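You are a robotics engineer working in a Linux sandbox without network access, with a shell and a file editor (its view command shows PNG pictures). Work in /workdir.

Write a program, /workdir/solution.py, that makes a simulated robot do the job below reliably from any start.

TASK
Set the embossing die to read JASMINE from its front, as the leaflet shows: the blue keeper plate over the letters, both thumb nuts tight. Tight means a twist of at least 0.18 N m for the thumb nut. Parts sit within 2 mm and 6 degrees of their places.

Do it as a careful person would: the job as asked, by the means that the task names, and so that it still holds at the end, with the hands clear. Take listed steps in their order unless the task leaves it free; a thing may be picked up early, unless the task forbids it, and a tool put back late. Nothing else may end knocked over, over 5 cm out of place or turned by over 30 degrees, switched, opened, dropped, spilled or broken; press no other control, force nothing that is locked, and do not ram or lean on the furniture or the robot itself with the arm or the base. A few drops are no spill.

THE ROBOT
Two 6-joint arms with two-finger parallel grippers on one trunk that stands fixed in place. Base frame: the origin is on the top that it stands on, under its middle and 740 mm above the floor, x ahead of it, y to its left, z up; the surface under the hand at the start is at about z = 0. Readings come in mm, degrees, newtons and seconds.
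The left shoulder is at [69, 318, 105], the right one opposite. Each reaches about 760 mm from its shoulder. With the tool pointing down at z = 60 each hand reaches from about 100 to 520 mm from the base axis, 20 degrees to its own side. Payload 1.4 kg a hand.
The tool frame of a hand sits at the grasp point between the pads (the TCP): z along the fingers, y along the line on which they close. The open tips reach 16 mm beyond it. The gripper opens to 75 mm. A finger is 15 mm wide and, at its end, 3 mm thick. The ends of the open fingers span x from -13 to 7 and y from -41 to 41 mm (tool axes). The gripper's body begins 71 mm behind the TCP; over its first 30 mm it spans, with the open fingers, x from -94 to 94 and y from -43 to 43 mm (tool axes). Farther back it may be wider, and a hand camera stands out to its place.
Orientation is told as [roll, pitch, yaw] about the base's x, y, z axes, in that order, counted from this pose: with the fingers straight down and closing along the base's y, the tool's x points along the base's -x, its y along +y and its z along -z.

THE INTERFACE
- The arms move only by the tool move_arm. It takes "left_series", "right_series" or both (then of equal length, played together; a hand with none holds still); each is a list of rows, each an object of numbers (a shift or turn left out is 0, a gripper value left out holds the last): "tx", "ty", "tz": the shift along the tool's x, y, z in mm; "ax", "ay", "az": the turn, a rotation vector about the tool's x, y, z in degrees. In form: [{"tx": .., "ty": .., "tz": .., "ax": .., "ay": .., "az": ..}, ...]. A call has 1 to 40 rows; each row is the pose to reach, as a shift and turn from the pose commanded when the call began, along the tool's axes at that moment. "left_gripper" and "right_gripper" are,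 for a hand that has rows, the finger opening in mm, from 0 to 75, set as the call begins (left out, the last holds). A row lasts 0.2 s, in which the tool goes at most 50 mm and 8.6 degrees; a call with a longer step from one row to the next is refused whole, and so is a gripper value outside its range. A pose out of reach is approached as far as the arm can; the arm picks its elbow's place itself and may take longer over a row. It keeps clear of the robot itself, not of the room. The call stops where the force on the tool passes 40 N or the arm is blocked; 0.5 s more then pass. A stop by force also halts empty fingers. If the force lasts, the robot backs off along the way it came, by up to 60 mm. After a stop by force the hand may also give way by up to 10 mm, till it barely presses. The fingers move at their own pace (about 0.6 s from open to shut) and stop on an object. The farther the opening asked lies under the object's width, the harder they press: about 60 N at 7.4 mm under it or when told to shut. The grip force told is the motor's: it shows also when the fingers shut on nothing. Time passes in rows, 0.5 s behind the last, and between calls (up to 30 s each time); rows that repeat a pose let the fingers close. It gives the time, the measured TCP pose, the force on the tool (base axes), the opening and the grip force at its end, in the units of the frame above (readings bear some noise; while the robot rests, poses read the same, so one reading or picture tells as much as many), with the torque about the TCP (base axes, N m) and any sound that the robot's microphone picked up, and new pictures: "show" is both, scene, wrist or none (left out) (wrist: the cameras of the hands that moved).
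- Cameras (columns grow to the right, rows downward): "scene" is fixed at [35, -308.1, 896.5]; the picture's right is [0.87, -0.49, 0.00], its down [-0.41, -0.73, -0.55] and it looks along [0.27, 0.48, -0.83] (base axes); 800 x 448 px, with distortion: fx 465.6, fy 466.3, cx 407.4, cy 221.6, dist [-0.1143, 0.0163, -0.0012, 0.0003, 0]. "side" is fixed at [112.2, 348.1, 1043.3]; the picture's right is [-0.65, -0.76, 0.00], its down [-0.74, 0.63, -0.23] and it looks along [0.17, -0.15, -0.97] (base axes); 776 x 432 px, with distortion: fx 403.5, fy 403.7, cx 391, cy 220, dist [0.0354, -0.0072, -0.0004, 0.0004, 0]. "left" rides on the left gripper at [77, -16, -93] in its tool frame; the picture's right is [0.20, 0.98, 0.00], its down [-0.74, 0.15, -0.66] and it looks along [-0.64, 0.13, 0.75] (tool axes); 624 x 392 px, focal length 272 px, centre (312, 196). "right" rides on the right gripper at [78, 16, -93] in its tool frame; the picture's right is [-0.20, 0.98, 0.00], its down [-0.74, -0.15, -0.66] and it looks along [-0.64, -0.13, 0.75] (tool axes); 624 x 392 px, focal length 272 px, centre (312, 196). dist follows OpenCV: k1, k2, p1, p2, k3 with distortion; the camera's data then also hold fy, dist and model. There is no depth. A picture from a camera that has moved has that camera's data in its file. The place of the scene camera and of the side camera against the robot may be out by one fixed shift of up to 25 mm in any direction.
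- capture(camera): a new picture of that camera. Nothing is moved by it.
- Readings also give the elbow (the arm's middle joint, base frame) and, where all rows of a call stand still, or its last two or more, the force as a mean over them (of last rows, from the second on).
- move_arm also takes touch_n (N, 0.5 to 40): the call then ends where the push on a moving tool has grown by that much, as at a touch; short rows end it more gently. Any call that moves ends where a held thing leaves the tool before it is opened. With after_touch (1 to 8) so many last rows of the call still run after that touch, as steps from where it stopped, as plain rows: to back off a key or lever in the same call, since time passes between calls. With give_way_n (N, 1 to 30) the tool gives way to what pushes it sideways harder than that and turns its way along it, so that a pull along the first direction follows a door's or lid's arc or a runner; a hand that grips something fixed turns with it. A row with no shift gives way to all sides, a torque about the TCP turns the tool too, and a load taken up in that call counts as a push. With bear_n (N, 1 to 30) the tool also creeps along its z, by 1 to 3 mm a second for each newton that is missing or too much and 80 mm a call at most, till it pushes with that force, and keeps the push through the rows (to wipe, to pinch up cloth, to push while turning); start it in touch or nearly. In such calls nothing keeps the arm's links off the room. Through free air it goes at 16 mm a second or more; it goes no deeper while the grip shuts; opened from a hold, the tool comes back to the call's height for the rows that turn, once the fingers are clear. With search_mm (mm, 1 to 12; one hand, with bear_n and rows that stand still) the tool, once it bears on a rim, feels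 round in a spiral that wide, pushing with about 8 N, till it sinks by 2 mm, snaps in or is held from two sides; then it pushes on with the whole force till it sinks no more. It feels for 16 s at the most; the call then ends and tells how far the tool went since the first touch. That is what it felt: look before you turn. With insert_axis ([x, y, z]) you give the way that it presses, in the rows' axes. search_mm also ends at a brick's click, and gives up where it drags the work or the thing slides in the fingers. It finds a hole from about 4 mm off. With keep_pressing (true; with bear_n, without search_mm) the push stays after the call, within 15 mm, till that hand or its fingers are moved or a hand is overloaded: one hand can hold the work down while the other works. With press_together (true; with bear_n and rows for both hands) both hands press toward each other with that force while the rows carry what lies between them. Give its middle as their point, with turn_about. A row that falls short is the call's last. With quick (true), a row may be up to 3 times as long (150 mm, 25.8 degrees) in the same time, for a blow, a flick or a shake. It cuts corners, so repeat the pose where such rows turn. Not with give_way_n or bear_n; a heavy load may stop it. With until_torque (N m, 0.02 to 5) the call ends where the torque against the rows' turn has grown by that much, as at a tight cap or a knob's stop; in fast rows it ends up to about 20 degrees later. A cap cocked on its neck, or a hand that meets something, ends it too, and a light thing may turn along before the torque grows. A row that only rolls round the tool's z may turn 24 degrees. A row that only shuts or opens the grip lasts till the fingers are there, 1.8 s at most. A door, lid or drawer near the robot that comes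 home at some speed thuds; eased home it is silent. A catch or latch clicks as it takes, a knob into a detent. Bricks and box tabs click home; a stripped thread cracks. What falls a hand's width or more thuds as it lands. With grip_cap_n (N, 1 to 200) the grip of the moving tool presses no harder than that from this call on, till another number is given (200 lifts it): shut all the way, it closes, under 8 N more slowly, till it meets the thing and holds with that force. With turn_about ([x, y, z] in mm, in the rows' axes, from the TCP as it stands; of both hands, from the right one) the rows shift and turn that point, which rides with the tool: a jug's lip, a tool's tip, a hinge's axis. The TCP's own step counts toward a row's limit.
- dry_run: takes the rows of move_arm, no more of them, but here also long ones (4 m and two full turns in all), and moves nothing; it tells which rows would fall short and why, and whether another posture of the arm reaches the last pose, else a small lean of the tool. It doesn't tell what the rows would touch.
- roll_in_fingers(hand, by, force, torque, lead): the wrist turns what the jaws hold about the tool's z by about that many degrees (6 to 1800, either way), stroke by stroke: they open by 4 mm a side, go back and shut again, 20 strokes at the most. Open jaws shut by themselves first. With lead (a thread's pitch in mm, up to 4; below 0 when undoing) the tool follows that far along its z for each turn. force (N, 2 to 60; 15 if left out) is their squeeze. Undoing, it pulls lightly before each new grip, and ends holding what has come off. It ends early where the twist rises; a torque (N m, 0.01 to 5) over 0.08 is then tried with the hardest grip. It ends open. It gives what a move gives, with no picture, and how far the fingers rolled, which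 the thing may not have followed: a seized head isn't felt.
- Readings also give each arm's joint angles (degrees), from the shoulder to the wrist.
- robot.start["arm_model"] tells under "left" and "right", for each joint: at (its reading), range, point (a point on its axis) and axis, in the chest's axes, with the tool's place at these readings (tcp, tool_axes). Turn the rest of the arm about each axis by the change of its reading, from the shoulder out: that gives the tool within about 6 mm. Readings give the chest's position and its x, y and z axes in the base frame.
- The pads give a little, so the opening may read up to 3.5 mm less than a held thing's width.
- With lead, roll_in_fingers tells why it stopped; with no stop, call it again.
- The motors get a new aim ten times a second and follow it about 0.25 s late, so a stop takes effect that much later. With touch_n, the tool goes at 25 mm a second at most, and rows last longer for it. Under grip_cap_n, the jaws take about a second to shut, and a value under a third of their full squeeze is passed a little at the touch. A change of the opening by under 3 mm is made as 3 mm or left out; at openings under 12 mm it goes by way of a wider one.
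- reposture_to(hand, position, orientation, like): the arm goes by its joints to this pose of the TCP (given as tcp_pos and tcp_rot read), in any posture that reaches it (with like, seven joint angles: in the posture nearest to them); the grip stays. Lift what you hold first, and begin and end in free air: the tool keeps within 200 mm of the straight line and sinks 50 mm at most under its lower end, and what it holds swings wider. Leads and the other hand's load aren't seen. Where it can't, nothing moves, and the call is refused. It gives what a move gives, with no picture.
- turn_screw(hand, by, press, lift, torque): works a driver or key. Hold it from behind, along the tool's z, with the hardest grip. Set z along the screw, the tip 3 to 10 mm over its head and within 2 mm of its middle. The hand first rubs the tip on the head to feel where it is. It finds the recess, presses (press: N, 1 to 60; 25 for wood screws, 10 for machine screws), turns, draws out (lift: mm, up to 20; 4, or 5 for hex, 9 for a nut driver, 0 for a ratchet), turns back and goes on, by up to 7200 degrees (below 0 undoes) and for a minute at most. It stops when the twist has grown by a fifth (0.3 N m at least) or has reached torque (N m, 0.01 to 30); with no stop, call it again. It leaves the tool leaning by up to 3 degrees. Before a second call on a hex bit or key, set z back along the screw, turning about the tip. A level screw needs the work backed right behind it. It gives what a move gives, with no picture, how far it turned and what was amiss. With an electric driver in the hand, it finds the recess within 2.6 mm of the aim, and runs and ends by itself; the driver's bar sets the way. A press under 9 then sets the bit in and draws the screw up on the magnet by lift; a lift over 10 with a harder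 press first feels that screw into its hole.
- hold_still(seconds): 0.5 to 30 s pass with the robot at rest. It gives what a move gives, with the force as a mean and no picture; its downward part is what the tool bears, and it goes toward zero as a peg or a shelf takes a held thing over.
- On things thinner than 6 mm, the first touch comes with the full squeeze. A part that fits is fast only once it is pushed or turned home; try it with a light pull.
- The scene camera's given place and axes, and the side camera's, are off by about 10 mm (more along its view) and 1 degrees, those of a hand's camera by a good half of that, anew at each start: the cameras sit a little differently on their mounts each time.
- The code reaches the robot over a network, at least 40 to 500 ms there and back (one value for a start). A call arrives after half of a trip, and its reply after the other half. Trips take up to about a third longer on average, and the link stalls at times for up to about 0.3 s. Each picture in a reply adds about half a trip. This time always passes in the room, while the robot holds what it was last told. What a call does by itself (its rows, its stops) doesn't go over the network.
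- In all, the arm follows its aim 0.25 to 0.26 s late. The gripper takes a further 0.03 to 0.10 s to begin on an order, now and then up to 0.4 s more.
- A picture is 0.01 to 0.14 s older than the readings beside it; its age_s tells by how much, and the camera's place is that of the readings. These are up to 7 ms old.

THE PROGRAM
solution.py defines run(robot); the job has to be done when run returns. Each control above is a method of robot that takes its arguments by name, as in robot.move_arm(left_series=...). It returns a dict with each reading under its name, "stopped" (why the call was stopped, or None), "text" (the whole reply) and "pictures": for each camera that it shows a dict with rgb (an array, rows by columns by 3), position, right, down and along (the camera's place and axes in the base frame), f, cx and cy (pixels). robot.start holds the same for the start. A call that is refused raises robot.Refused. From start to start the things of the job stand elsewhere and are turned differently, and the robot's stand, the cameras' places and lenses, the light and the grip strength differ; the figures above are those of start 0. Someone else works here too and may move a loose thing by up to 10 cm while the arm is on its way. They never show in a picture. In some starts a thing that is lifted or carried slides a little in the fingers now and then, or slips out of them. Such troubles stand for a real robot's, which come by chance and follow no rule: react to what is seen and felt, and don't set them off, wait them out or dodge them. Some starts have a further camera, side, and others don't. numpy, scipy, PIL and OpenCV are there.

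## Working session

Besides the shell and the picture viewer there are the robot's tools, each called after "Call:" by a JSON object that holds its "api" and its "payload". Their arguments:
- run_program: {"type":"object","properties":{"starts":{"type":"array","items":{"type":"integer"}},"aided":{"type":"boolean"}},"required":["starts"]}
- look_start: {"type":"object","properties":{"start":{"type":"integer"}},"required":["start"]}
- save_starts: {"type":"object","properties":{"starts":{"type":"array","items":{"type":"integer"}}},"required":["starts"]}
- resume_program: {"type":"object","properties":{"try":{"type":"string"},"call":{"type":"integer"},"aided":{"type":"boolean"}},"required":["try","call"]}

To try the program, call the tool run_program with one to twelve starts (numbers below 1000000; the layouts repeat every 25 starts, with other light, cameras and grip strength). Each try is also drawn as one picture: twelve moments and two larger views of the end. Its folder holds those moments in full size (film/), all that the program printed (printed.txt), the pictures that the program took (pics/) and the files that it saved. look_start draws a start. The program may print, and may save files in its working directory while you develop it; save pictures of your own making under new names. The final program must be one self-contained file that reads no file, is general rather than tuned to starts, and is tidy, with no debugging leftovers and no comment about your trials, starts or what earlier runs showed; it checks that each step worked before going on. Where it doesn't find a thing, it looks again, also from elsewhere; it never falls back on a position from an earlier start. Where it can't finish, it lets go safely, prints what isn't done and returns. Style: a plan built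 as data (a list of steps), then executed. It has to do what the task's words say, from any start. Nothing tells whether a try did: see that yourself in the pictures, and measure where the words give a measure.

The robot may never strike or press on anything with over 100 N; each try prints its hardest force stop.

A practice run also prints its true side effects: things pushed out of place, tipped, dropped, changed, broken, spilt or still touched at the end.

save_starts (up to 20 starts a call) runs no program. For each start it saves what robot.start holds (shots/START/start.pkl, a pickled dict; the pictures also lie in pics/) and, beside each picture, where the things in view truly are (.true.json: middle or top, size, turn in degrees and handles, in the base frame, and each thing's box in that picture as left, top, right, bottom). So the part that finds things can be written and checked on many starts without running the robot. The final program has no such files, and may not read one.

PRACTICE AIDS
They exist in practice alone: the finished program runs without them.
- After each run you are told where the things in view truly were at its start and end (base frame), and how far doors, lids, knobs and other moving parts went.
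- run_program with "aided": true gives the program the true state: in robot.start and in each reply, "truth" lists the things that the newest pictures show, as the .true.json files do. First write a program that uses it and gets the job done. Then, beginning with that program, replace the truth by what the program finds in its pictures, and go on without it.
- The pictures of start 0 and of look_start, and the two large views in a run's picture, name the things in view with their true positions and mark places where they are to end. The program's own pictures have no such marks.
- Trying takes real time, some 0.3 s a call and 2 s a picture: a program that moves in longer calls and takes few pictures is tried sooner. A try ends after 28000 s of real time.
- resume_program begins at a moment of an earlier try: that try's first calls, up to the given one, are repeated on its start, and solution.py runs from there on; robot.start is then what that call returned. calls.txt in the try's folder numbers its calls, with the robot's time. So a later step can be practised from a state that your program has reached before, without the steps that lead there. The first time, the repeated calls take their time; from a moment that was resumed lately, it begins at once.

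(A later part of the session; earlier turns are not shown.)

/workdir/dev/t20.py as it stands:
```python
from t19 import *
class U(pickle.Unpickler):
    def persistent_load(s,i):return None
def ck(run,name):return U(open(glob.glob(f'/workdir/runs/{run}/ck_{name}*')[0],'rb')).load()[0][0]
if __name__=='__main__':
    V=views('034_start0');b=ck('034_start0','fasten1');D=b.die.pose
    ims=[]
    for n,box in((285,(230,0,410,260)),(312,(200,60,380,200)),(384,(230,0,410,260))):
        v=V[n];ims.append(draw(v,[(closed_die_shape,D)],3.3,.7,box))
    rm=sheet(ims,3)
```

```bash
cd /workdir; cat src/90_plan*; cat dev/harness.py
```

```text
# ---------------------------------------------------------------- the steps

def find_die(bench):
    bench.survey()
    bench.refresh_views()
    bench.survey()
    first = bench.seek(bench.die)
    for hand in (first, first.other):
        bench.calibrate(hand)
    if bench.find_front() > 0:
        bench.calibration.turn_die()
        bench.die.pose = bench.die.pose @ flat(0, 0, 0, 180)


def find_parts(bench):
    bench.read_tray()
    bench.correct_cameras()
    bench.find_leaflet(20 if len(bench.views) > 1 else 30)
    plate = bench.all("plate")[0]
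    bench.seek(plate)
    plate.pose = pointing(plate.pose, bench.die.pose[:3, 0])
    while len(bench.all("nut")) < len(STUDS):
        known = [nut.pose[:2, 3] for nut in bench.all("nut")]
        where = next(where for _, where, _ in bench.candidates("nut", 3)
                     if all(norm(where[:2, 3] - place) > 22 for place in known))
        bench.things.append(Thing("nut", where, 15))
        bench.seek(bench.things[-1])


def next_fetch(bench):
    """Of the plate and the nuts that lie too far for a proper grasp: the easiest one to bring nearer, and how.
    If none can be had, a nut that may be in the way."""
    def moves(parts, avoided=()):
        for part in parts:
            with contextlib.suppress(Trouble):
                yield part, stopover_move(bench, part, seats_of(bench, part), avoided=avoided)

    loose = [part for part in bench.all("nut") + bench.all("plate") if part.seat is None]
    for part in loose:
        if part.margin:
            bench.seek(part)
    far = [part for part in loose if direct_move(bench, part, seats_of(bench, part)).cost >= DETOUR[part.kind]]
    beside = [nut for nut in loose if nut.kind == "nut" and any(0 < apart(nut, part) < 200 for part in far)]
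    options = list(moves(far)) or list(moves(beside, far))
    return min(options, key=lambda option: option[1].cost, default=(None, None))


def fetch_far_parts(bench):
    for _ in range(8):
        part, move = next_fetch(bench)
        if part is None:
            return
        if take(bench, part, move):
            set_down(move.hand, move)


def read_word(bench):
    """For each pocket: how well the right letter shows in it the right way up, and how well anything else."""
    right, other = np.zeros(len(WORD)), np.zeros(len(WORD))
    for x in (0, -45, 45):
        hand, view = bench.look_at(apply(bench.die.pose, (x, 0, 20)), (150, 190, 240))
        if hand is None:
            continue
        die = bench.see_die(hand, view)
        for k, letter in enumerate(WORD):
            seat = die @ pocket_seat(k)
            scores = {(name, turn * (name not in SYMMETRIC)): score for turn in (0, 180)
                      for name, (score, _) in bench.letter_scores(view, seat, (turn,)).items()}
            score = scores.pop((letter, 0))
            if score > right[k]:
                right[k], other[k] = score, max(scores.values())
        if (right > np.maximum(other, 0.25)).all():
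            break
    return right, other


def check_word(bench):
    for letter, right, other in zip(WORD, *read_word(bench)):
        block = bench.block(letter)
        if max(right, other) < 0.12:
            block.seat, block.margin = None, 1
            bring(bench, block)
        elif other > right + 0.2:
            raise Trouble(f"the die does not read {WORD} at the {letter}")


def lay_plate(bench):
    bring(bench, bench.all("plate")[0])


def fasten_nut(bench, stud):
    nut = next((nut for nut in bench.all("nut") if nut.seat is not None and nut.seat[0, 3] == stud), None)
    if nut is None:
        nut = min((nut for nut in bench.all("nut") if nut.seat is None),
                  key=lambda nut: (not nut.fallen, direct_move(bench, nut, seats_of(bench, nut)).cost))
        bring(bench, nut)
    screw_down(bench, nut)


def clear_hands(bench):
    recover(bench)
    for hand in bench.hands:
        hand.park()


SURVEY = [("find the die and its front", find_die), ("find the letters, the plate and the nuts", find_parts)]


def assembly(bench):
    return ([("fetch the far parts", fetch_far_parts)]
            + [(f"set the {block}", bring, block) for block in letter_order(bench)]
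            + [("check the word", check_word), ("lay the keeper plate", lay_plate)]
            + [(f"fasten nut {n + 1}", fasten_nut, stud) for n, stud in enumerate(STUDS)])


def recover(bench):
    """After a trouble: get the hands empty and clear of the work."""
    for hand in bench.hands:
        if hand.load:
            hand.grip(0, may_stop=True)
        thing, lost = hand.load, hand.load and hand.width < 5
        if lost:
            let_go(hand, levelled(hand.tool @ hand.hold, 0), 40)
            thing.margin, thing.fallen = 1, True
        if hand.tool[2, 3] < 85:
            hand.rise(90 - hand.tool[2, 3], 6, may_stop=True)
        if lost:
            check_if_seated(bench, thing)
        elif thing:
            move = Move(0, hand, inverse(hand.hold), hand.source, False)
            with contextlib.suppress(Trouble):
                move = stopover_move(bench, thing, seats_of(bench, thing))
            set_down(hand, move)
    for thing in bench.things:
        thing.margin = max(thing.margin, thing.fallen)


def perform(bench, step):
    name, action, *arguments = step
    for attempt in range(6):
        try:
            if attempt:
                recover(bench)
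            action(bench, *arguments)
            print(f"done: {name}")
            return True
        except (Trouble, ValueError, bench.robot.Refused) as trouble:
            print(f"trouble with '{name}': {trouble}")
    return False


def run(robot):
    bench = Bench(robot)
    plan = list(SURVEY)
    while plan and perform(bench, plan[0]):
        if plan.pop(0) == SURVEY[-1]:
            plan += assembly(bench)
    perform(bench, ("clear the hands", clear_hands))
    if plan:
        print("NOT DONE: " + "; ".join(step[0] for step in plan))
# dev harness: logs, overlays, checkpoints at each step, resume
from dbg import *
import lib,traceback
CFG=dict(stop=None,resume=None)
def wrap_fn(owner,name,after=None,before=None):
    f=getattr(owner,name)
    def g(*a,**k):
        st=before(*a,**k) if before else None
        r=f(*a,**k)
        if after:after(r,st,*a,**k)
        return r
    setattr(owner,name,g)
LAST=[None]
def _bf(r,st,view,shape,*a,**k):LAST[0]=(r,shape)
wrap_fn(lib,'best_fit',_bf)
def tname(th):return {'block':f'letter {(th.letter or "").lower()} block','plate':'keeper plate','tray':'letter tray'}.get(th.kind)
def tru(th):
    if th.kind=='nut':return [(t['centre'],t['yaw'],t['tilt']) for t in TRUTH.get('nuts',[])]
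    t=TRUTH.get(tname(th));return t and (t['centre'],t['yaw'],t['tilt'])
def _sp(r,st,b,h,v,th,near,span,turn=None):
    f=LAST[0];say('spot',h.side[0],th,span,'NONE' if r is None else gap(st,r),f and f'{f[0].share:.2f} {f[0].count}',th.pose[:3,3].round(),round(yaw_of(th.pose)),tru(th) or '')
    overlay('spot_'+th.kind,v,[(f[1],f[0].pose)] if f else [],1.5)
def _sp0(b,h,v,th,*a):LAST[0]=None;return th.pose
wrap_fn(lib.Bench,'spot',_sp,_sp0)
FIT=[]
def _ft(r,st,views,shape,*a,**k):r.shape=shape;FIT.append(r);del FIT[:-14]
wrap_fn(lib,'fit',_ft)
def _sd(r,st,b,h,v):
    f=max(FIT[-6:],key=Fit.merit)
    say('die',h.side[0],'NONE' if r is st else gap(st,r),f'{f.share:.2f} {f.count}');overlay('die',v,[(f.shape,f.pose)]+([(h.load.shape(True),h.tool@h.hold)] if h.load else []),1.5)
wrap_fn(lib.Bench,'see_die',_sd,lambda b,h,v:b.die.pose)
def _sh(v,st,h):
    say('held',gap(st,h.hold),' '.join(f'{f.share:.1f}/{f.count}' for f in FIT[-7:]),tru(h.load) or '');overlay('held',v,[(h.load.shape(True),h.tool@h.hold)],*((1.5,) if h.load.kind=='plate' else (3,(200,100,440,300))))
wrap_fn(lib,'see_held',_sh,lambda h:h.hold)
wrap_fn(lib,'take',None,lambda b,th,m:say('move',th,m.hand.side,f'cost {m.cost:.1f} tilt {180-lean_of(m.grasp):.0f}','final' if m.final else f'spot {m.goal[:3,3]} {yaw_of(m.goal):.0f} rim {by_rim(m.grasp)}'))
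def _sa(r,st,b,h,th,where):
    f=max(FIT[-3 if th.kind=='plate' else -1:],key=Fit.merit)
    say('again','NONE' if r is None else gap(where,r),f'{f.share:.2f} {f.count}');overlay('again',LOOK[0],[(th.shape(),f.pose)],1.5)
LOOK=[None]
wrap_fn(lib.Hand,'look',lambda v,st,h:LOOK.__setitem__(0,v))
wrap_fn(lib.Bench,'see_again',_sa)
wrap_fn(lib,'sink',lambda r,st,h,T:say('sink',gap(T,h.tool),h.force))
wrap_fn(lib,'rub',lambda r,st,h,T,rad,sw:say('rub',rad,gap(T,h.tool),h.force))
wrap_fn(lib,'work_in',lambda r,st,h,T,k:say('work_in',r,gap(T,h.tool)),lambda h,T,k:say('aimed',gap(T,h.tool),round(float(tilt_of(T))),round(yaw_of(T)),h.load,tru(h.load) or ''))
wrap_fn(lib,'nut_height',lambda r,st,b,h,n:say('nut height',r[1],' '.join(f'{f.share:.2f}' for f in FIT[-5:]),tru(n)))
wrap_fn(lib,'stroke_poses',lambda r,*a:say('strokes',r[0].side,5*len(r[1]),round(180-lean_of(r[1][0]))))
wrap_fn(lib,'find_mount',lambda r,st,v,t:say('mount',round(r[1],2),gap(t,r[0])))
wrap_fn(lib.Bench,'find_front',lambda r,st,b:say('front',r,b.faces))
wrap_fn(lib.Bench,'find_leaflet',lambda r,st,b,m:say('leaflet',[(t.pose[:2,3],round(yaw_of(t.pose))) for t in b.all('leaflet')],tt('leaflet')))
wrap_fn(lib.Bench,'read_tray',lambda r,st,b:say('tray',[(t.letter,*t.pose[:2,3].round().astype(int).tolist(),round(yaw_of(t.pose)),t.margin) for t in b.all('block')]))
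def _pl(r,st,h,poses,opening=None,may_stop=False,**o):
    if 'until_torque' in o or (opening in(0,lib.STROKE_GRIP)) or (len(poses)==1 and 'show' not in o):say('play',len(poses),opening,r,'w',h.width,h.reply[h.side+'_grip_force'],h.torque,h.force,extra(h.reply)[:120] if r else '')
wrap_fn(lib.Hand,'play',_pl)
wrap_fn(lib,'read_word',lambda r,st,b:say('word',*r))
VIEWS=[]
wrap_fn(lib.Hand,'look',lambda v,st,h:VIEWS.append((NOW[0],h.side,v.rgb.astype(np.uint8),v.camera,h.mount,h.width)) if CFG.get('views') else None)
lib.Thing.fallen=False
def _ff(r,st,v,th,others,near,span,hid):
    say('fallen?',th,span,[(round(lean_of(f.pose)),apply(f.pose,lib.MIDDLES[th.kind]*UP).round().tolist(),round(f.share,2),f.count) for f in r],tru(th) or '')
    overlay('fallen_'+th.kind,v,[(lib.block_shape() if th.kind=='block' else th.shape(),f.pose) for f in r],1.5)
    FALL.append((NOW[0],copy.deepcopy((th,others)),near,span,tru(th)));pickle.dump(FALL,open('fall.pkl','wb'))
FALL=[]
wrap_fn(lib,'fit_fallen',_ff)
wrap_fn(lib,'set_down',lambda r,th,h,m:say('set down',th,f'lean {lean_of(m.goal):.0f}',m.goal[:3,3]),lambda h,m:h.load)
def drop_test(b,names,seed):
    rng=np.random.default_rng(seed)
    for name in names:
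        th=b.block(name) if len(name)==1 else b.all(name[:-1])[int(name[-1])]
        say('===== drop',name);checkpoint((b,'drop'),'drop'+name)
        try:
            for _ in range(4):
                if th.margin:b.seek(th)
                m=lib.choose_move(b,th,lib.seats_of(b,th))
                if lib.take(b,th,m):break
            h=m.hand;to=(b.die.pose@m.goal if m.final else m.goal)[:3,3]-h.tool[:3,3];to[2]=0
            for _ in range(60):
                T=shifted(h.tool,to/norm(to)*rng.uniform(0,min(norm(to),CFG.get('far',200)))+rng.uniform(0,35)*UP)
                if th.kind!='plate':T=T@nudge(np.array([0,0,0,rng.uniform(-30,30),rng.uniform(-45,45),0]))
                if h.leeway(h.aim(T))>3 and h.room(h.aim(T))[0]>8:break
            h.travel(T);h.grip(75);h.glide(h.eased(shifted(h.tool,25*UP)));h.grip(0)
            say('dropped at',h.tool[:3,3])
            for k in range(8):
                try:
                    lib.recover(b)
                    if th.margin:b.seek(th)
                    if not th.fallen:say('STANDS',th,tru(th));break
                    m=lib.stopover_move(b,th,lib.seats_of(b,th))
                    if lib.take(b,th,m):lib.set_down(m.hand,m)
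                except lib.Trouble as e:say('trouble',e);th.margin=1
            else:say('GAVE UP',th)
        except lib.Trouble as e:say('drop trouble',e);lib.recover(b)
class Stop(BaseException):pass
def _pf(b,step):
    say('=====',step[0]);checkpoint((b,step[0]),step[0].split()[0]+step[0].split()[-1])
    if CFG['stop'] and CFG['stop'] in step[0]:raise Stop
wrap_fn(lib,'perform',None,_pf)
lib.print=lambda *a:(say(*a),'done' in a[0][:4] or print(*a))
def run(robot):
    try:
        if isinstance(CFG['resume'],list):
            CFG.update(min(CFG['resume'],key=lambda c:abs(max(h.reply['t'] for h in restore(robot,c['resume'])[0].hands)-robot.start['t'])))
        if CFG.get('drops'):
            b,name=restore(robot,CFG['resume']);drop_test(b,CFG['drops'],CFG.get('seed',0));raise Stop
        if CFG['resume']:
            b,name=restore(robot,CFG['resume']);plan=lib.SURVEY+(lib.assembly(b) if not name.startswith('find') else [])
            if name.startswith('set'):plan=[p for p in plan if not(p[0].startswith('set') and p[2].seat is not None)];k=3
            else:k=[p[0] for p in plan].index(name)
            lib.Bench.__init__=lambda s,r:s.__dict__.update(b.__dict__);lib.SURVEY=plan[k:]
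            if not name.startswith('find'):lib.assembly=lambda b:[]
            if CFG.get('slipped'):
                h=b.hands[CFG['slipped'][0]=='r'];th=b.block(CFG['slipped'][1])
                for g in b.hands:g.note(robot.start);g.anchored=False
                h.parked=False;h.load=th;h.hold=inverse(lib.grasps('block')[0][4]);lib.recover(b)
        lib.run(Spy(robot))
    except Stop:pass
    except Exception:
        say(traceback.format_exc());print(traceback.format_exc()[-700:])
    finally:
        save()
        if VIEWS:pickle.dump(VIEWS,open('views.pkl','wb'))
```

```bash
cd /workdir; ls; ls -d runs/* 2>/dev/null | tail -5; cat dev/ed.py dev/sumry.py dev/t23.py dev/t69.py; cat dev/lib.py
```

```text
build.sh
dev
pics
runs
shots
solution.py
src
start0
runs/051_start102
runs/051_start103
runs/051_start104
runs/051_start105
runs/052_start104
def sub(f,a,b,c=1):
    f='/workdir/src/'+[n for n in __import__('os').listdir('/workdir/src') if n.startswith(str(f))][0]
    s=open(f).read(); assert a in s,(f,a[:80]); open(f,'w').write(s.replace(a,b,c))
# one-screen summary of runs: python3 dev/sumry.py 036
import sys,glob,re
for d in sorted(glob.glob(f'/workdir/runs/{sys.argv[1]}*')):
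    o=[];t=0
    for l in open(d+'/out.txt'):
        m=re.match(r'\[(\d+)\|(\d+)s\] (.*)',l)
        if not m:continue
        n,t,x=m.groups()
        if x.startswith('====='):o.append(f"\n  {n}|{t} {x.split()[1][:5]} {x.split()[-1]}:" if len(sys.argv)>2 else f" |{n} {x.split()[-1]}")
        elif x.startswith('move'):w=x.split();k=w.index('tilt');o.append(' '+w[k-3][0]+w[k+1]+('' if 'final' in x else '>'))
        elif x.startswith('work_in'):o.append('+' if 'True' in x else '-')
        elif x.startswith('rub'):o.append('~')
        elif x.startswith('spot') and 'NONE' in x:o.append('?')
        elif x.startswith('again NONE'):o.append('a?')
        elif x.startswith('die') and 'NONE' in x:o.append('d?')
        elif x.startswith('strokes'):o.append(' ['+x[8:]+']')
        elif x.startswith('nut height'):o.append(' h'+(x.split()[2][:4]))
        elif x.startswith('STOPPED'):o.append('T' if 'torque grew' in x else f' !!{n}{x[16:110]}')
        elif x.startswith('trouble'):o.append(f' !!{n}'+x.split("':")[1])
        elif x.startswith(('NOT','Trace')):o.append(' '+x[:40])
    print(d.split('/')[-1],t+'s',''.join(o))
from t20 import *
import re
def dieviews(run):
    return [(int(m[1]),m[2]) for m in re.finditer(r'^\[(\d+)\|\d+s\] die (\w)',open(f'/workdir/runs/{run}/out.txt').read(),re.M)]
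def state(run,n):
    c=max((int(f.split('_')[-1][:-4]),f) for f in glob.glob(f'/workdir/runs/{run}/ck_*') if int(f.split('_')[-1][:-4])<n)[1]
    return U(open(c,'rb')).load()[0]
if __name__=='__main__':
  for run,lo,hi in(('034_start0',60,460),('034_start3',170,430)):
    V=views(run);print(run)
    for n,s in dieviews(run):
        if not lo<n<hi:continue
        b,step=state(run,n);v=V[n];h=b.hands[s=='r'];tool=v.camera@inverse(v.mount);D=b.die.pose
        parts=[p for p in b.things if p.seat is not None and p.kind!='nut']
        k='block' if 'set' in step else 'plate' if 'plate' in step else 'nut'
        hold={'block':flat(0,0,0),'plate':0,'nut':0}
        # approximate held part as a hider
        H=[]
        if k=='plate':H=[Thing('plate',flat(*apply(tool,TIP)-(0,0,4),yaw_of(D)))]
        elif k=='block':H=[Thing('block',flat(*apply(tool,TIP)-(0,0,15),yaw_of(D)),1)]
        else:H=[Thing('nut',flat(*apply(tool,TIP)-(0,0,7),yaw_of(tool)))] if v.opening<35 else [Thing('nut',D@flat(x,0,z)) for x in STUDS for z in(8,16)]
        hid=lambda P,e:np.any([t.hides(P,e) for t in H],0)
        out=[]
        pt=D@pose(apply(inverse(D),apply(tool,TIP))*(1,0,0)+(0,0,0 if k=='block' else 26))
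        for sp,noise in(((3,3,2,.6,.6,.6),.5),((2,2,1.2,.35,.35,.35),2.)):
            f=fit([v],filled_die_shape(parts),D,sp,(10,7,5,3.5,2.5,2),hid,noise)
            g=gap(np.eye(4),inverse(pt)@f.pose@inverse(D)@pt);out.append(f'{g} {f.share:.2f} {f.count}')
        print(n,k,len(parts),*out)
from t23 import *
run='052_start104';V=views(run)
for n in (145,162,165,176,196):
    v=V[n];P=search([v],PATTERNS['N'],np.array([668,459,4.]),20,.7,-158+np.arange(-9,10,3),1,25)[0]
    e=v.camera[:3,3]-P[1][:3,3]-(0,0,29)
    print(n,round(P[0],2),P[1][:2,3],'elev',round(np.degrees(np.arcsin(e[2]/norm(e)))),round(norm(e)),{k:round(s,2) for k,(s,_) in Bench.letter_scores(v,P[1],(0,90,180,270)).items()})
import glob,pickle,json,sys,time
for _f in sorted(glob.glob('/workdir/src/*.py')): exec(compile(open(_f).read(),_f,'exec'))
np.set_printoptions(precision=2,suppress=True,linewidth=170)
def truth(s):
    d={}
    for f in glob.glob(f'/workdir/shots/{s}/pics/*.true.json'):
        for t in json.load(open(f))['things']: d[(t['name'],tuple(t['centre']))]=t
    return list(d.values())
def start(s): return pickle.load(open(f'/workdir/shots/{s}/start.pkl','rb'))
def rpy(r): return Rotation.from_euler('xyz',r,degrees=True).as_matrix()@TOOL_DOWN
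def tcp(res,h): return pose(res[h+'_tcp_pos'],rpy(res[h+'_tcp_rot']))
def nominal(h):
    s=1 if h=='left' else -1
    R=np.array([[0.2036*s,0.979,0],[-0.7388,0.1536*s,-0.6563],[-0.6425,0.1338*s,0.7545]]).T
    return pose((77.5,-16*s,-92.8),Rotation.from_matrix(R).as_matrix())
def load(r): return pickle.load(open(f'/workdir/runs/{r}/log.pkl','rb'))
def draw(v,items,sc=1.5,gam=.7,box=None):
    x0,y0,x1,y1=box or (0,0,v.rgb.shape[1],v.rgb.shape[0])
    im=v.rgb*(.6+.4*v.clear[...,None])
    im=(255*(cv2.resize(im[y0:y1,x0:x1,::-1],None,fx=sc,fy=sc,interpolation=cv2.INTER_CUBIC).clip(0,255)/255)**gam).astype(np.uint8)
    for k,(shape,P) in enumerate(items):
        S=shape(apply(inverse(P),v.camera[:3,3]),v)
        for u in v.project(apply(P,S[:,:3])): 
            u=np.rint(((u-(x0,y0))+.5)*sc-.5).astype(int)
            if 0<=u[0]<im.shape[1]-1 and 0<=u[1]<im.shape[0]-1: im[u[1]:u[1]+1+(sc>=2),u[0]:u[0]+1+(sc>=2)]=[(0,0,255),(0,255,0),(255,0,255)][k%3]
    return im
def sheet(ims,cols,name='/workdir/dev/m.png'):
    h=max(i.shape[0] for i in ims);w=max(i.shape[1] for i in ims)
    ims=[np.pad(i,((0,h-i.shape[0]),(0,w-i.shape[1]),(0,0))) for i in ims]
    while len(ims)%cols:ims.append(ims[0]*0)
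    cv2.imwrite(name,np.vstack([np.hstack(ims[i:i+cols]) for i in range(0,len(ims),cols)]))
def plot(series,xr,yr,size=(260,200),title=''):
    im=np.full((size[1],size[0],3),255,np.uint8);f=lambda x,y:(int((x-xr[0])/(xr[1]-xr[0])*size[0]),int((yr[1]-y)/(yr[1]-yr[0])*size[1]))
    cv2.line(im,f(xr[0],0),f(xr[1],0),(180,)*3);cv2.line(im,f(0,yr[0]),f(0,yr[1]),(180,)*3);cv2.rectangle(im,(0,0),(size[0]-1,size[1]-1),(0,0,0))
    for k,(xs,ys) in enumerate(series):
        for x,y in zip(xs,ys):cv2.circle(im,f(x,y),2,[(255,0,0),(0,0,255),(0,150,0),(0,0,0)][k%4],-1)
    cv2.putText(im,title,(3,12),0,.4,(0,0,0));return im

def wrap(a,p=360.):return (a+p/2)%p-p/2
```

```bash
cd /workdir; python3 dev/sumry.py 052 x; grep -n -v "^\[[0-9]*|[0-9]*s\] \(die\|held\|play\)" runs/052_start104/out.txt | sed -n 1,120p | cut -c1-230
```

```text
052_start104 671s 
  0|0 find front:
  55|127 find nuts:
  72|176 fetch parts:
  72|176 set E: l30 l30 l30+
  142|331 set N: l48>a? l42>?? l42> l42> l8~~-~~-~~-~~-~~-+
1:[0|0s] ===== find the die and its front
2:[0|0s] leaflet [(array([506., -92.]), -132)] ([497.0, -101.0, 133.0], -130.0, 0, [0.0, 265.0])
3:[6|10s] leaflet [(array([506., -92.]), -132)] ([497.0, -101.0, 133.0], -130.0, 0, [0.0, 265.0])
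4:[11|22s] mount 0.73 [-0.18  4.63 -2.09  0.8   0.24  0.34]
5:[12|23s] spot l die 150 [-27.81   7.21  -0.03  -0.02  -0.04   2.13] 0.80 552 [337. 192.  24.] 46 
6:[14|27s] spot l die 70 [ 0.7  -0.38 -0.02  0.05  0.01  0.34] 0.82 566 [338. 192.  24.] 46 
7:[16|34s] spot l die 70 [-1.97 -3.45  0.65  0.07  0.78 -3.01] 0.77 526 [337. 189.  24.] 44 
8:[18|42s] spot l die 70 [-0.51 -0.78  0.18  0.91  1.11 -0.16] 0.79 475 [337. 187.  24.] 44 
9:[20|52s] spot l die 28 [-1.37  1.27 -0.16  0.36 -0.26  1.34] 0.77 499 [337. 187.  24.] 44 
10:[22|58s] spot l die 28 [ 0.11  0.37 -0.27 -0.02  0.27 -0.01] 0.65 435 [337. 187.  24.] 44 
11:[24|63s] spot l die 28 [-1.04 -1.12  1.23  0.21  1.16 -0.1 ] 0.71 379 [337. 187.  24.] 44 
12:[32|84s] mount 0.69 [-0.38 -0.44 -3.68  0.31 -0.34  0.1 ]
13:[34|88s] spot r die 70 [ 3.78  5.1   0.02 -0.01  0.03  1.01] 0.81 542 [341. 192.  24.] 45 
14:[46|105s] spot r die 70 [0.41 0.21 0.73 0.2  0.42 0.28] 0.85 575 [341. 193.  24.] 46 
15:[49|113s] spot r die 70 [-0.07  0.37  0.4   0.04  0.15  0.04] 0.82 542 [342. 193.  24.] 46 
16:[51|119s] spot r die 28 [ 0.12 -0.58 -0.36  0.11  0.2  -0.5 ] 0.79 404 [341. 194.  24.] 45 
17:[53|123s] spot r die 28 [ 0.76  0.8  -0.46  0.19  0.14  0.2 ] 0.72 444 [342. 194.  24.] 46 
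18:[55|127s] spot r die 28 [-0.08 -0.18  0.36  0.09  0.19 -0.07] 0.77 423 [342. 194.  24.] 46 
19:[55|127s] front 1 {1: np.float32(0.38306013), -1: 0}
20:[55|127s] done: find the die and its front
21:[55|127s] ===== find the letters, the plate and the nuts
22:[60|145s] spot l tray 150 [-25.  15.   0.   0.   0.   0.] None [595. 400.   0.] 20 ([596.0, 388.0, 7.0], -159.0, 0)
23:[66|161s] tray [('J', 698, 410, 17, 0), ('A', 531, 406, -157, 0), ('S', 508, 334, -157, 0), ('M', 652, 393, -160, 0), ('I', 553, 352, -157, 0), ('N', 679, 469, -157, 0), ('E', 622, 441, -160, 0), ('T', 665, 454, 17, 0), ('O', 5
24:[66|161s] leaflet [(array([482., -92.]), -132)] ([497.0, -101.0, 133.0], -130.0, 0, [0.0, 265.0])
25:[68|168s] spot l plate 150 [-21.27  -6.71   2.62  -0.45   0.03  -0.43] 0.73 338 [289. -17.  14.] 32 ([291.0, -15.0, 18.0], -149.0, 0)
26:[70|173s] spot l nut 150 [ 6.67 -7.79  3.27 -0.44 -0.15  0.02] 0.88 68 [107.  90.   0.] 0 [([111.0, 95.0, 9.0], -152.0, 0), ([127.0, -46.0, 9.0], -120.0, 0)]
27:[72|176s] spot l nut 150 [ 5.93 -6.37  6.51 -0.52 -0.01 -0.02] 0.92 71 [123. -51.   0.] 0 [([111.0, 95.0, 9.0], -152.0, 0), ([127.0, -46.0, 9.0], -120.0, 0)]
28:[72|176s] done: find the letters, the plate and the nuts
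29:[72|176s] ===== fetch the far parts
30:[72|176s] done: fetch the far parts
31:[72|176s] ===== set the letter E
32:[72|176s] move letter E left cost 3.2 tilt 30 final
33:[75|189s] spot l letter E 20 [ 7.36  2.28 -0.02  1.11  0.28  1.27] 0.83 89 [630. 443.   4.] -159 ([631.0, 431.0, 19.0], -159.0, 0)
34:[79|197s] again [-1.07 -0.23 -1.66 -0.08 -0.06  0.31] 0.31 35
35:[84|208s] again [-0.55  0.06 -0.03 -0.13 -0.07  0.13] 0.46 50
36:[89|219s] again [-0.41 -0.04 -0.33 -0.15 -0.01  0.06] 0.25 26
38:[95|229s] spot l letter E 150 [-6.06 -2.51 -2.11  0.51  0.46 -1.12] 0.72 70 [624. 441.   4.] -160 ([631.0, 431.0, 19.0], -159.0, 0)
39:[95|229s] move letter E left cost 3.3 tilt 30 final
40:[98|234s] spot l letter E 20 [4.66 3.69 0.18 0.92 0.43 1.59] 0.84 89 [628. 445.   4.] -158 ([631.0, 431.0, 19.0], -159.0, 0)
41:[104|248s] again [-1.15 -1.16 -1.88 -0.   -0.1   0.11] 0.35 38
42:[109|259s] again [-0.8  -0.68 -0.16  0.03 -0.13 -0.16] 0.36 38
43:[114|270s] again [-1.19 -0.1  -0.54  0.05 -0.14  0.01] 0.39 40
45:[120|280s] spot l letter E 150 [-4.77 -1.77 -0.76  0.19  0.38 -4.46] 0.64 61 [623. 443.   4.] -163 ([630.0, 432.0, 19.0], -159.0, 0)
46:[120|280s] move letter E left cost 3.3 tilt 30 final
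47:[123|286s] spot l letter E 20 [5.25 2.11 0.29 1.07 0.57 5.05] 0.84 82 [629. 445.   4.] -158 ([630.0, 432.0, 19.0], -159.0, 0)
48:[129|300s] again [-1.68  0.15 -1.99 -0.07 -0.11  0.25] 0.24 26
54:[137|320s] aimed [-0.69  0.28 15.42  0.23 -0.17  0.19] 30 -134 letter E ([302.0, 148.0, 45.0], -136.0, 1)
55:[138|323s] sink [ 0.55  0.12  2.36 -0.07 -0.39  0.13] [0.9 0.6 0.7]
56:[139|326s] sink [-0.01  0.71  0.31 -0.03 -0.22  0.09] [-0.6  0.2  0.1]
57:[140|328s] sink [ 0.1  -0.46  1.61  0.05 -0.01 -0.07] [-0.2 -0.9  0.9]
58:[140|328s] work_in True [ 0.64  0.38 -0.72  0.05 -0.01 -0.07]
59:[142|331s] done: set the letter E
60:[142|331s] ===== set the letter N
61:[142|331s] move letter N left cost 4.9 tilt 48 spot [450. 500.   0.] -150 rim False
62:[145|340s] spot l letter N 20 [-4.09 -7.02  0.91  0.79 -0.18 -1.27] 0.95 62 [675. 462.   4.] -158 ([676.0, 448.0, 19.0], -159.0, 0)
63:[151|354s] again NONE 0.37 17
64:[154|360s] spot l tray 150 [-2.5 -2.5  0.   0.   0.   0. ] None [592. 398.   0.] 20 ([596.0, 388.0, 7.0], -159.0, 0)
65:[159|376s] tray [('J', 490, 387, -160, 0), ('A', 533, 403, -157, 0), ('S', 510, 335, -157, 0), ('M', 644, 386, -157, 0), ('I', 555, 352, -160, 0), ('N', 664, 459, -157, 0), ('E', 300, 150, -134, 0), ('T', 687, 404, -160, 0), ('
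66:[159|376s] move letter N left cost 4.3 tilt 42 spot [450. 500.   0.] -150 rim False
67:[162|382s] spot l letter N 20 NONE None [664. 459.   4.] -157 ([676.0, 448.0, 19.0], -159.0, 0)
68:[165|387s] spot l letter N 20 NONE None [664. 459.   4.] -157 ([676.0, 448.0, 19.0], -159.0, 0)
69:[168|392s] spot l tray 150 [-2.5  0.   0.   0.   0.   0. ] None [590. 398.   0.] 20 ([596.0, 388.0, 7.0], -159.0, 0)
70:[173|407s] tray [('J', 490, 386, -157, 0), ('A', 534, 403, -157, 0), ('S', 510, 335, -157, 0), ('M', 643, 386, -157, 0), ('I', 555, 352, -160, 0), ('N', 667, 456, -160, 0), ('E', 300, 150, -134, 0), ('T', 688, 404, -160, 0), ('
71:[173|407s] move letter N left cost 4.3 tilt 42 spot [450. 500.   0.] -150 rim False
72:[176|413s] spot l letter N 20 [ 3.84  4.97  0.12 -0.15  0.41  0.97] 0.82 87 [671. 461.   4.] -159 ([676.0, 448.0, 19.0], -159.0, 0)
73:[182|428s] again [-0.41 -0.9  -1.08  0.27  0.13  0.2 ] 0.39 34
74:[188|442s] spot l tray 150 [ 0.  -2.5  0.   0.   0.   0. ] None [590. 395.   0.] 20 ([596.0, 388.0, 7.0], -159.0, 0)
75:[193|458s] tray [('J', 490, 387, -160, 0), ('A', 534, 402, -157, 0), ('S', 510, 335, -157, 0), ('M', 643, 386, -157, 0), ('I', 555, 352, -160, 0), ('N', 668, 456, -160, 0), ('E', 300, 150, -134, 0), ('T', 688, 404, -160, 0), ('
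76:[193|458s] move letter N left cost 4.3 tilt 42 spot [450. 500.   0.] -150 rim False
77:[196|464s] spot l letter N 20 [3.32 5.53 0.23 0.16 0.43 1.27] 0.81 86 [671. 461.   4.] -159 ([676.0, 448.0, 19.0], -159.0, 0)
78:[202|478s] again [-1.74 -2.12 -3.08  0.29 -0.02  0.31] 0.33 40
79:[207|489s] again [0.73 0.21 1.99 0.06 0.17 0.6 ] 0.59 71
80:[212|500s] again [-0.87 -0.97 -1.82  0.25  0.01  0.21] 0.39 47
82:[218|514s] set down letter N lean 0 [450. 500.   0.]
83:[220|518s] spot l letter N 150 [-8.86  0.73 -2.03  0.75  0.87 -0.26] 0.78 105 [441. 501.   0.] -150 ([452.0, 491.0, 15.0], -151.0, 0)
84:[220|518s] move letter N left cost 1.7 tilt 8 final
85:[222|520s] spot l letter N 20 [-0.37  0.16 -1.41  0.57  0.42 -0.86] 0.71 90 [441. 501.   0.] -151 ([452.0, 491.0, 15.0], -151.0, 0)
86:[224|524s] again [ 1.03 -1.09  0.15  0.17  0.16  0.08] 0.49 62
92:[232|542s] aimed [-0.98 -0.34 16.42  8.71 -8.31 -0.01] 4 -134 letter N ([317.0, 162.0, 46.0], -135.0, 1)
93:[233|545s] sink [ 0.81 -0.01  4.06 -0.18 -0.84  0.07] [-0.7  1.   2.3]
94:[234|549s] rub 1.5 [ 0.99 -0.19 -0.19  0.34 -0.19  0.21] [1.7 0.  3.1]
95:[235|553s] rub 3 [ 0.51 -0.67 -0.09  0.45 -0.18 -0.24] [2.2 0.4 2.1]
96:[235|553s] work_in False [ 0.51 -0.67  8.78  0.45 -0.18 -0.24]
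99:[240|563s] aimed [ 0.08 -0.04 15.09  0.11 -0.23  0.16] 4 -134 letter N ([317.0, 162.0, 44.0], -135.0, 11)
100:[241|566s] sink [-0.3  -1.09  3.91 -0.3  -0.33 -0.33] [ 1.9 -0.4  2.6]
101:[242|570s] rub 1.5 [ 0.2  -0.11 -0.43  0.44 -0.06 -0.09] [ 2.1 -0.8  2.5]
102:[243|574s] rub 3 [ 1.32  0.35 -0.02  0.57  0.12 -0.09] [ 1.4 -0.9  0.5]
103:[243|574s] work_in False [ 1.32  0.35  8.47  0.57  0.12 -0.09]
108:[251|592s] aimed [ 1.79  1.28 14.53  0.93 -0.76  0.16] 5 -134 letter N ([317.0, 161.0, 44.0], -135.0, 11)
109:[252|594s] sink [ 3.34  0.78  5.06  0.07 -1.1   0.15] [0.3 1.5 4.5]
110:[253|599s] rub 1.5 [ 3.5   0.56  0.35  0.56 -0.57  0.17] [ 2.9 -0.3  3.4]
111:[254|603s] rub 3 [ 2.32  2.48 -1.78  1.03 -0.35  0.03] [ 2.7 -0.6  1.7]
112:[254|603s] work_in False [ 2.32  2.48  8.63  1.03 -0.35  0.03]
117:[262|620s] aimed [ 1.01  1.39 12.65  0.69 -0.51  0.39] 5 -134 letter N ([318.0, 161.0, 43.0], -135.0, 12)
118:[263|623s] sink [ 0.44  0.95  2.79  0.09 -0.71 -0.1 ] [-0.2  1.5  2.6]
119:[264|627s] rub 1.5 [ 0.84  1.47 -0.2   0.43 -0.21 -0.14] [-1.   0.9  1.2]
120:[265|631s] rub 3 [ 1.02  1.21  0.06  0.72 -0.02  0.03] [ 1.8 -0.3  2.4]
121:[265|631s] work_in False [ 1.02  1.21  7.64  0.72 -0.02  0.03]
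124:[270|641s] aimed [ 0.84  0.77 14.84  0.3  -0.02 -0.09] 5 -134 letter N ([316.0, 162.0, 44.0], -136.0, 12)
125:[271|644s] sink [ 2.43  0.08  3.31 -0.03 -0.69  0.21] [0.6 0.  2.9]
126:[272|648s] rub 1.5 [ 2.23 -0.35  0.08  0.39 -0.7  -0.21] [ 3.2 -0.6  2.4]
127:[273|652s] rub 3 [ 2.98  1.1   0.03  0.53 -0.21  0.04] [ 2.3 -0.9  2. ]
128:[273|652s] work_in False [ 2.98  1.1   8.41  0.53 -0.21  0.04]
131:[278|662s] aimed [ 1.11 -0.02 15.09 -5.82  5.39 -0.04] 3 -134 letter N ([319.0, 162.0, 44.0], -136.0, 13)
132:[279|665s] sink [-0.15 -0.16 -1.38  0.19 -0.05  0.02] [ 0.  -0.4 -0.7]
133:[280|667s] sink [-0.07 -0.44  1.62  0.06 -0.51 -0.02] [0.4 0.2 1.5]
134:[280|667s] work_in True [-0.22 -0.6   0.24  0.06 -0.51 -0.02]
135:[282|671s] real 606.5323748588562 cpu 61.615641143
```

```bash
cd /workdir; cat dev/t18.py dev/t20.py dev/t62.py dev/t42.py dev/dbg.py; ls runs/052_start104 | head -50
```

```text
import os;os.chdir('/tmp')
from harness import *
L=pickle.load(open('/workdir/dev/layouts.pkl','rb'))
class R:pass
def bench_for(s):
    r=R();r.start=start(s);b=Bench(r);b.survey();T=L[s]['things'];tray=b.all('tray')[0];leaf=b.all('leaflet')[0];del b.things[1:]
    b.things.append(Thing('die',flat(*L[s]['die'][:2],24,L[s]['die'][2])))
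    import lay
    b.views={n:lay.true_view(s,n) for n in b.views}
    for t in T:
        n=t['name'];x,y,_=t['centre'];P=flat(x,y,t['foot_top_z'][0],t['yaw'])
        k={'letter tray':'tray','plate rest':'rest','keeper plate':'plate','thumb nut':'nut','leaflet':'leaflet'}.get(n,'block')
        if k=='leaflet':P=flat(x,y,0,t['yaw'])@pose((0,-25,0))
        b.things.append(Thing(k,P,20*(k=='leaflet'),n[7].upper() if k=='block' else None))
    if not b.all('leaflet'):leaf.margin=20;b.things.append(leaf)
    for h in b.hands:h.doubt=1
    return b
if __name__=='__main__':
  for s in map(int,sys.argv[1:]):
    b=bench_for(s);o=[];t0=time.time()
    def name(th,m):return f"{'FLIP' if th.kind=='plate' and m.final and m.goal[0,0]<0 else ''}{th.letter or th.kind[:2]}{m.hand.side[0]}{180-lean_of(m.grasp):.0f}:{m.cost:.1f}"+('' if m.final else '@%d,%d>'%tuple(m.goal[:2,3]))
    def do(th):
        seats=seats_of(b,th)
        for _ in range(3):
            try:m=lib.choose_move(b,th,seats)
            except Trouble as e:o.append(f'!!{e}');break
            o.append(name(th,m))
            if m.final:break
            th.pose=levelled(m.goal,0)
        th.seat=seats[0];th.pose=b.die.pose@th.seat
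    order=letter_order(b) if all(b.block(c) for c in WORD) else []
    for _ in range(5):
        th,m=next_fetch(b)
        if th is None:break
        o.append(name(th,m));th.pose=levelled(m.goal,0)
    o.append('|')
    for th in order:do(th)
    do(b.all('plate')[0])
    for _ in range(2):
        n=min((n for n in b.all('nut') if n.seat is None),key=lambda n:direct_move(b,n,seats_of(b,n)).cost)
        do(n);h,T=stroke_poses(b,n);o.append(f'[{h.side[0]}{5*len(T)}/{180-lean_of(T[0]):.0f}]')
    print(s,*o,'%.0fs'%(time.time()-t0),flush=True)
from t19 import *
class U(pickle.Unpickler):
    def persistent_load(s,i):return None
def ck(run,name):return U(open(glob.glob(f'/workdir/runs/{run}/ck_{name}*')[0],'rb')).load()[0][0]
if __name__=='__main__':
    V=views('034_start0');b=ck('034_start0','fasten1');D=b.die.pose
    ims=[]
    for n,box in((285,(230,0,410,260)),(312,(200,60,380,200)),(384,(230,0,410,260))):
        v=V[n];ims.append(draw(v,[(closed_die_shape,D)],3.3,.7,box))
    rm=sheet(ims,3)
from lib import *
np.set_printoptions(precision=1,suppress=True,linewidth=200)
run,side=sys.argv[1:3]
LOG,STATE=pickle.load(open(f'/workdir/runs/{run}/log.pkl','rb'))
L={n:(name,kw,res) for n,name,kw,res in LOG}
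for r in sys.argv[3:]:
    lo,hi=map(int,r.split('-'));print()
    for n,s,cmd,rd,anch,_,F,Tq,w in STATE:
        if lo<=n<=hi and s==side:
            print(n,L[n][0][:4],'look' if 'show' in L[n][1] else '    ',rd[:3,3],solve_joints(side,rd),'cmd-rd',solve_joints(side,cmd)-solve_joints(side,rd),'F',F,w)
# print calls of a run: python3 t42.py RUN lo hi side
from lib import *
run,lo,hi,side=sys.argv[1],int(sys.argv[2]),int(sys.argv[3]),sys.argv[4]
LOG,STATE=pickle.load(open(f'/workdir/runs/{run}/log.pkl','rb'))
for n,name,kw,res in LOG:
    if lo<=n<=hi and side+'_tcp_pos' in res:
        ex=' | '.join(l for l in res['text'].split('\n') if l and not l.startswith(('left_','right_','chest','t:')))[:int(sys.argv[5]) if len(sys.argv)>5 else 200]
        print(n,round(res['t']),name[:4],{k[-7:]:v for k,v in kw.items() if k not in('position','orientation','like')},np.round(res[side+'_tcp_pos']),np.delete(np.round(res[side+'_joint angles']),2),res[side+'_gripper_width'],ex)
# dev-only hooks: log calls, fits and overlays into the run folder
import lib,os
from lib import *
OUT=open('out.txt','w');LOG=[];T0=time.time()
def say(*a): print(f'[{NOW[0]}|{NOW[1]:.0f}s]',*a,file=OUT,flush=True)
NOW=[0,0.];TRUTH={}
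class Spy:
    def __init__(s,r):s.r=r;s.start=r.start;s.Refused=r.Refused;s.keep(r.start)
    def keep(s,res):
        for t in res.get('truth') or []:
            k=t['name'] if 'nut' not in t['name'] else None
            if k:TRUTH[k]=t
        if res.get('truth'):TRUTH['nuts']=[t for t in res['truth'] if 'nut' in t['name']]
    def __getattr__(s,n):
        f=getattr(s.r,n)
        def g(**kw):
            res=f(**kw);NOW[0]+=1;NOW[1]=res.get('t',NOW[1]);s.keep(res)
            if res.get('stopped'):say('STOPPED',n,res['stopped'])
            LOG.append((NOW[0],n,{k:v for k,v in kw.items() if 'series' not in k},{k:v for k,v in res.items() if k not in('pictures','truth')}))
            return res
        return g
def overlay(tag,v,items,sc=2,box=None):
    os.makedirs('ov',exist_ok=True);cv2.imwrite(f'ov/{NOW[0]:04d}_{tag}.jpg',draw(v,items,sc,.6,box),[1,88])
def tt(name):
    t=TRUTH.get(name);return t and (t['centre'],t['yaw'],t['tilt'],t['foot_top_z'])
def extra(res): return ' | '.join(l for l in res['text'].split('\n') if l and not l.startswith(('left_','right_','chest','t:')))[:400]
def save(): pickle.dump(LOG,open('log.pkl','wb'));say('real',time.time()-T0,'cpu',time.process_time())
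STATE=[]
_note=lib.Hand.note
def note(s,reply):
    _note(s,reply);STATE.append((NOW[0],s.side,s.command,s.reading,s.anchored,reply.get(s.side+'_mean force'),s.force,s.torque,s.width))
lib.Hand.note=note
def save(): pickle.dump((LOG,STATE),open('log.pkl','wb'));say('real',time.time()-T0,'cpu',time.process_time())
class _P(pickle.Pickler):
    def persistent_id(s,o): return 'robot' if isinstance(o,Spy) else None
def checkpoint(w,name):
    with open(f'ck_{name}_{NOW[0]}.pkl','wb') as f:_P(f).dump((w,NOW[0],TRUTH))
def restore(robot,path):
    spy=Spy(robot)
    class U(pickle.Unpickler):
        def persistent_load(s,i):return spy
    w,NOW[0],t=U(open(glob.glob('/workdir/runs/'+path)[0],'rb')).load();TRUTH.update(t);return w
calls.txt
ck_fetchparts_72.pkl
ck_findfront_0.pkl
ck_findnuts_55.pkl
ck_setE_72.pkl
ck_setN_142.pkl
film
film.png
log.pkl
out.txt
ov
pics
printed.txt
solution.py
views.pkl
```

```bash
cd /workdir/dev; python3 t62.py 052_start104 left 74-92 176-186 | cut -c1-200; grep -n "play" ../runs/052_start104/out.txt | cut -c1-150
```

```text
74 move      [628.2 434.6  81.5] [-12.9  61.4  24.7  61.5  93.2   6.7] cmd-rd [ 0.2  0.   0.9 -0.4  0.1  0.1] F [-7.  -1.1 -0.6] 36.7
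75 move look [628.2 434.6  81.6] [-12.9  61.4  24.6  61.6  93.2   6.7] cmd-rd [ 0.2 -0.   1.  -0.4  0.1  0.1] F [-5.9 -0.4 -1.5] 36.7
76 move      [636.6 433.   73.5] [-12.1  56.3  37.5  50.8  95.4   8.2] cmd-rd [ 0.2 -0.9  0.7 -0.4  0.5  0.2] F [8.3 2.3 1.6] 36.7
77 move      [635.7 433.8  41.6] [-12.1  60.4  36.   51.3  95.6   7.9] cmd-rd [ 0.2  0.7 -0.4  0.3  0.2 -0.2] F [1.5 0.2 1. ] 36.7
78 move      [635.6 433.8  41.4] [-12.1  60.3  36.2  51.2  95.6   7.9] cmd-rd [ 0.2  0.8 -0.6  0.4  0.2 -0.2] F [1.7 1.  0.4] 36.7
79 move look [635.6 433.8  41.3] [-12.1  60.3  36.3  51.2  95.6   7.9] cmd-rd [ 0.2  0.8 -0.6  0.4  0.2 -0.2] F [1.6 1.4 1.2] 36.7
80 move      [633.9 432.2  35.6] [-12.1  59.6  38.6  49.8  95.4   8.6] cmd-rd [ 0.1 -0.7 -0.1 -0.2  0.1  0.2] F [7.  1.9 0.6] 36.7
81 move      [634.7 433.4  37.2] [-12.1  60.   37.7  50.3  95.7   8.4] cmd-rd [-0.  -0.3  0.3 -0.2 -0.1  0. ] F [ 2.5 -0.1 -0.4] 36.7
82 move      [633.8 433.4  41.9] [-12.2  59.   38.6  50.   95.5   8.4] cmd-rd [ 0.1  0.3 -0.4 -0.1  0.1  0. ] F [-4.1 -1.  -1.4] 36.7
83 move      [633.9 433.3  42.1] [-12.2  59.1  38.4  50.1  95.5   8.4] cmd-rd [ 0.1  0.2 -0.2 -0.2  0.1  0. ] F [-4.5 -0.5 -2. ] 36.7
84 move look [633.9 433.4  42.1] [-12.2  59.1  38.4  50.1  95.5   8.4] cmd-rd [ 0.1  0.2 -0.2 -0.2  0.1  0. ] F [-3.7 -0.3 -0.4] 36.7
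85 move      [631.4 432.5  29.9] [-12.1  59.3  40.4  48.9  95.5   8.6] cmd-rd [ 0.1  0.7 -1.2  0.3  0.2  0.4] F [-2.2 -0.7  0.2] 36.7
86 move      [636.8 433.9  48.5] [-12.1  59.3  36.8  50.7  95.6   8.6] cmd-rd [-0.  -0.   1.9 -1.  -0.  -0. ] F [-7.4 -1.1 -0.3] 36.7
87 move      [632.2 431.3  30.7] [-12.   59.4  40.   49.1  95.6   8.6] cmd-rd [-0.2 -0.1 -0.  -0.1 -0.1 -0.1] F [5.6 1.5 1.3] 36.7
88 move      [632.1 432.3  30.2] [-12.1  59.5  40.1  49.   95.6   8.6] cmd-rd [-0.1 -0.2 -0.1 -0.  -0.1 -0.1] F [ 1.4 -0.6  0.7] 36.7
89 move look [632.1 432.3  30.2] [-12.1  59.4  40.1  49.   95.6   8.5] cmd-rd [-0.1 -0.1 -0.1  0.  -0.1 -0. ] F [1.2 0.2 0.5] 36.7
90 move      [631.4 431.6  31.2] [-12.   59.5  39.7  49.5  95.6   8.6] cmd-rd [-0.1 -0.2  0.3 -0.5 -0.1 -0.1] F [-5.3 -1.8  1.1] 23.0
91 move      [633.4 432.5  31.8] [-12.1  59.3  40.1  48.7  95.6   8.6] cmd-rd [-0.1 -0.  -0.1  0.3 -0.1 -0.1] F [ 2.9 -0.2  1. ] 37.1
92 move      [633.2 433.   79.9] [-12.2  55.8  36.9  52.2  95.4   8.6] cmd-rd [-0.2 -1.1  0.5 -0.5 -0.3 -0. ] F [-5.  -1.1 -3. ] 37.1

176 move look [650.4 438.5  92.1] [-13.   60.5  26.6  54.5  92.2   6.2] cmd-rd [-0.2  0.4 -0.   0.1  0.1  0.4] F [-3.8 -1.5 -0.6] 37.1
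177 move      [677.6 449.8  73.8] [-12.7  61.6  31.6  42.8  95.2   6.9] cmd-rd [ 0.   0.9 -0.3  0.2  0.3  0.2] F [-1.8 -0.6  0.4] 37.1
178 move      [676.2 452.5  39.5] [-13.   59.7  42.9  33.6  95.1   6.5] cmd-rd [-0.1 -0.6 -0.3  0.1 -0.1 -0.2] F [-0.8 -0.8 -0.6] 37.1
179 move      [678.9 451.5  46. ] [-12.8  59.9  41.3  34.4  95.3   6.8] cmd-rd [-0.1 -0.2  0.8 -0.2 -0.1  0. ] F [6.4 0.4 1.2] 37.1
180 move      [677.3 451.7  40.9] [-13.   59.9  42.3  33.9  95.    6.6] cmd-rd [ 0.  -0.3  0.5  0.   0.2  0.2] F [8.8 2.5 0.8] 37.1
181 move      [675.8 452.1  37.9] [-13.   59.9  42.7  33.9  95.    6.6] cmd-rd [ 0.1 -0.3  0.1  0.1  0.2  0.2] F [3.3 0.6 1.4] 37.1
182 move look [675.8 452.1  37.8] [-13.   59.9  42.7  33.9  95.    6.6] cmd-rd [ 0.1 -0.3  0.1  0.1  0.2  0.2] F [3.8 0.8 1.2] 37.1
183 move      [677.7 451.   41.7] [-12.7  59.8  42.3  33.8  95.7   6.9] cmd-rd [ 0.2 -0.9  0.3 -0.1  0.4  0.4] F [-0.3 -0.4 -1. ] 37.1
184 move      [678.5 449.7  40.5] [-12.6  60.1  42.2  33.8  95.8   7. ] cmd-rd [-0.1 -0.5  0.5  0.1 -0.1 -0.1] F [6.  0.2 1.4] 37.1
185 move      [677.  451.6  50.1] [-12.8  59.   42.2  34.4  95.5   6.7] cmd-rd [ 0.   0.2  0.9 -0.5  0.2  0.1] F [-9.4 -2.8 -2. ] 37.1
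186 move      [676.4 451.1  87.1] [-12.8  60.8  30.5  44.   95.6   6.8] cmd-rd [-0.1  1.6 -2.1  1.3 -0.1 -0.1] F [-8.6 -1.1 -2. ] 37.1
37:[90|220s] play 2 0 None w 23.0 57.0 [-0.02 -0.02  0.  ] [-5.3 -1.8  1.1] 
44:[115|272s] play 2 0 None w 23.0 56.7 [ 0.03 -0.06  0.01] [-0.9 -0.3 -0.4] 
49:[130|301s] play 2 0 None w 17.2 56.7 [ 0.04 -0.03  0.01] [-5.7 -0.3 -1. ] 
81:[213|502s] play 2 0 None w 17.2 56.9 [ 0.04 -0.06 -0.01] [2.1 0.1 0.1] 
87:[225|525s] play 2 0 None w 17.2 56.9 [-0.08  0.04  0.02] [0.5 0.5 2.1] 
```

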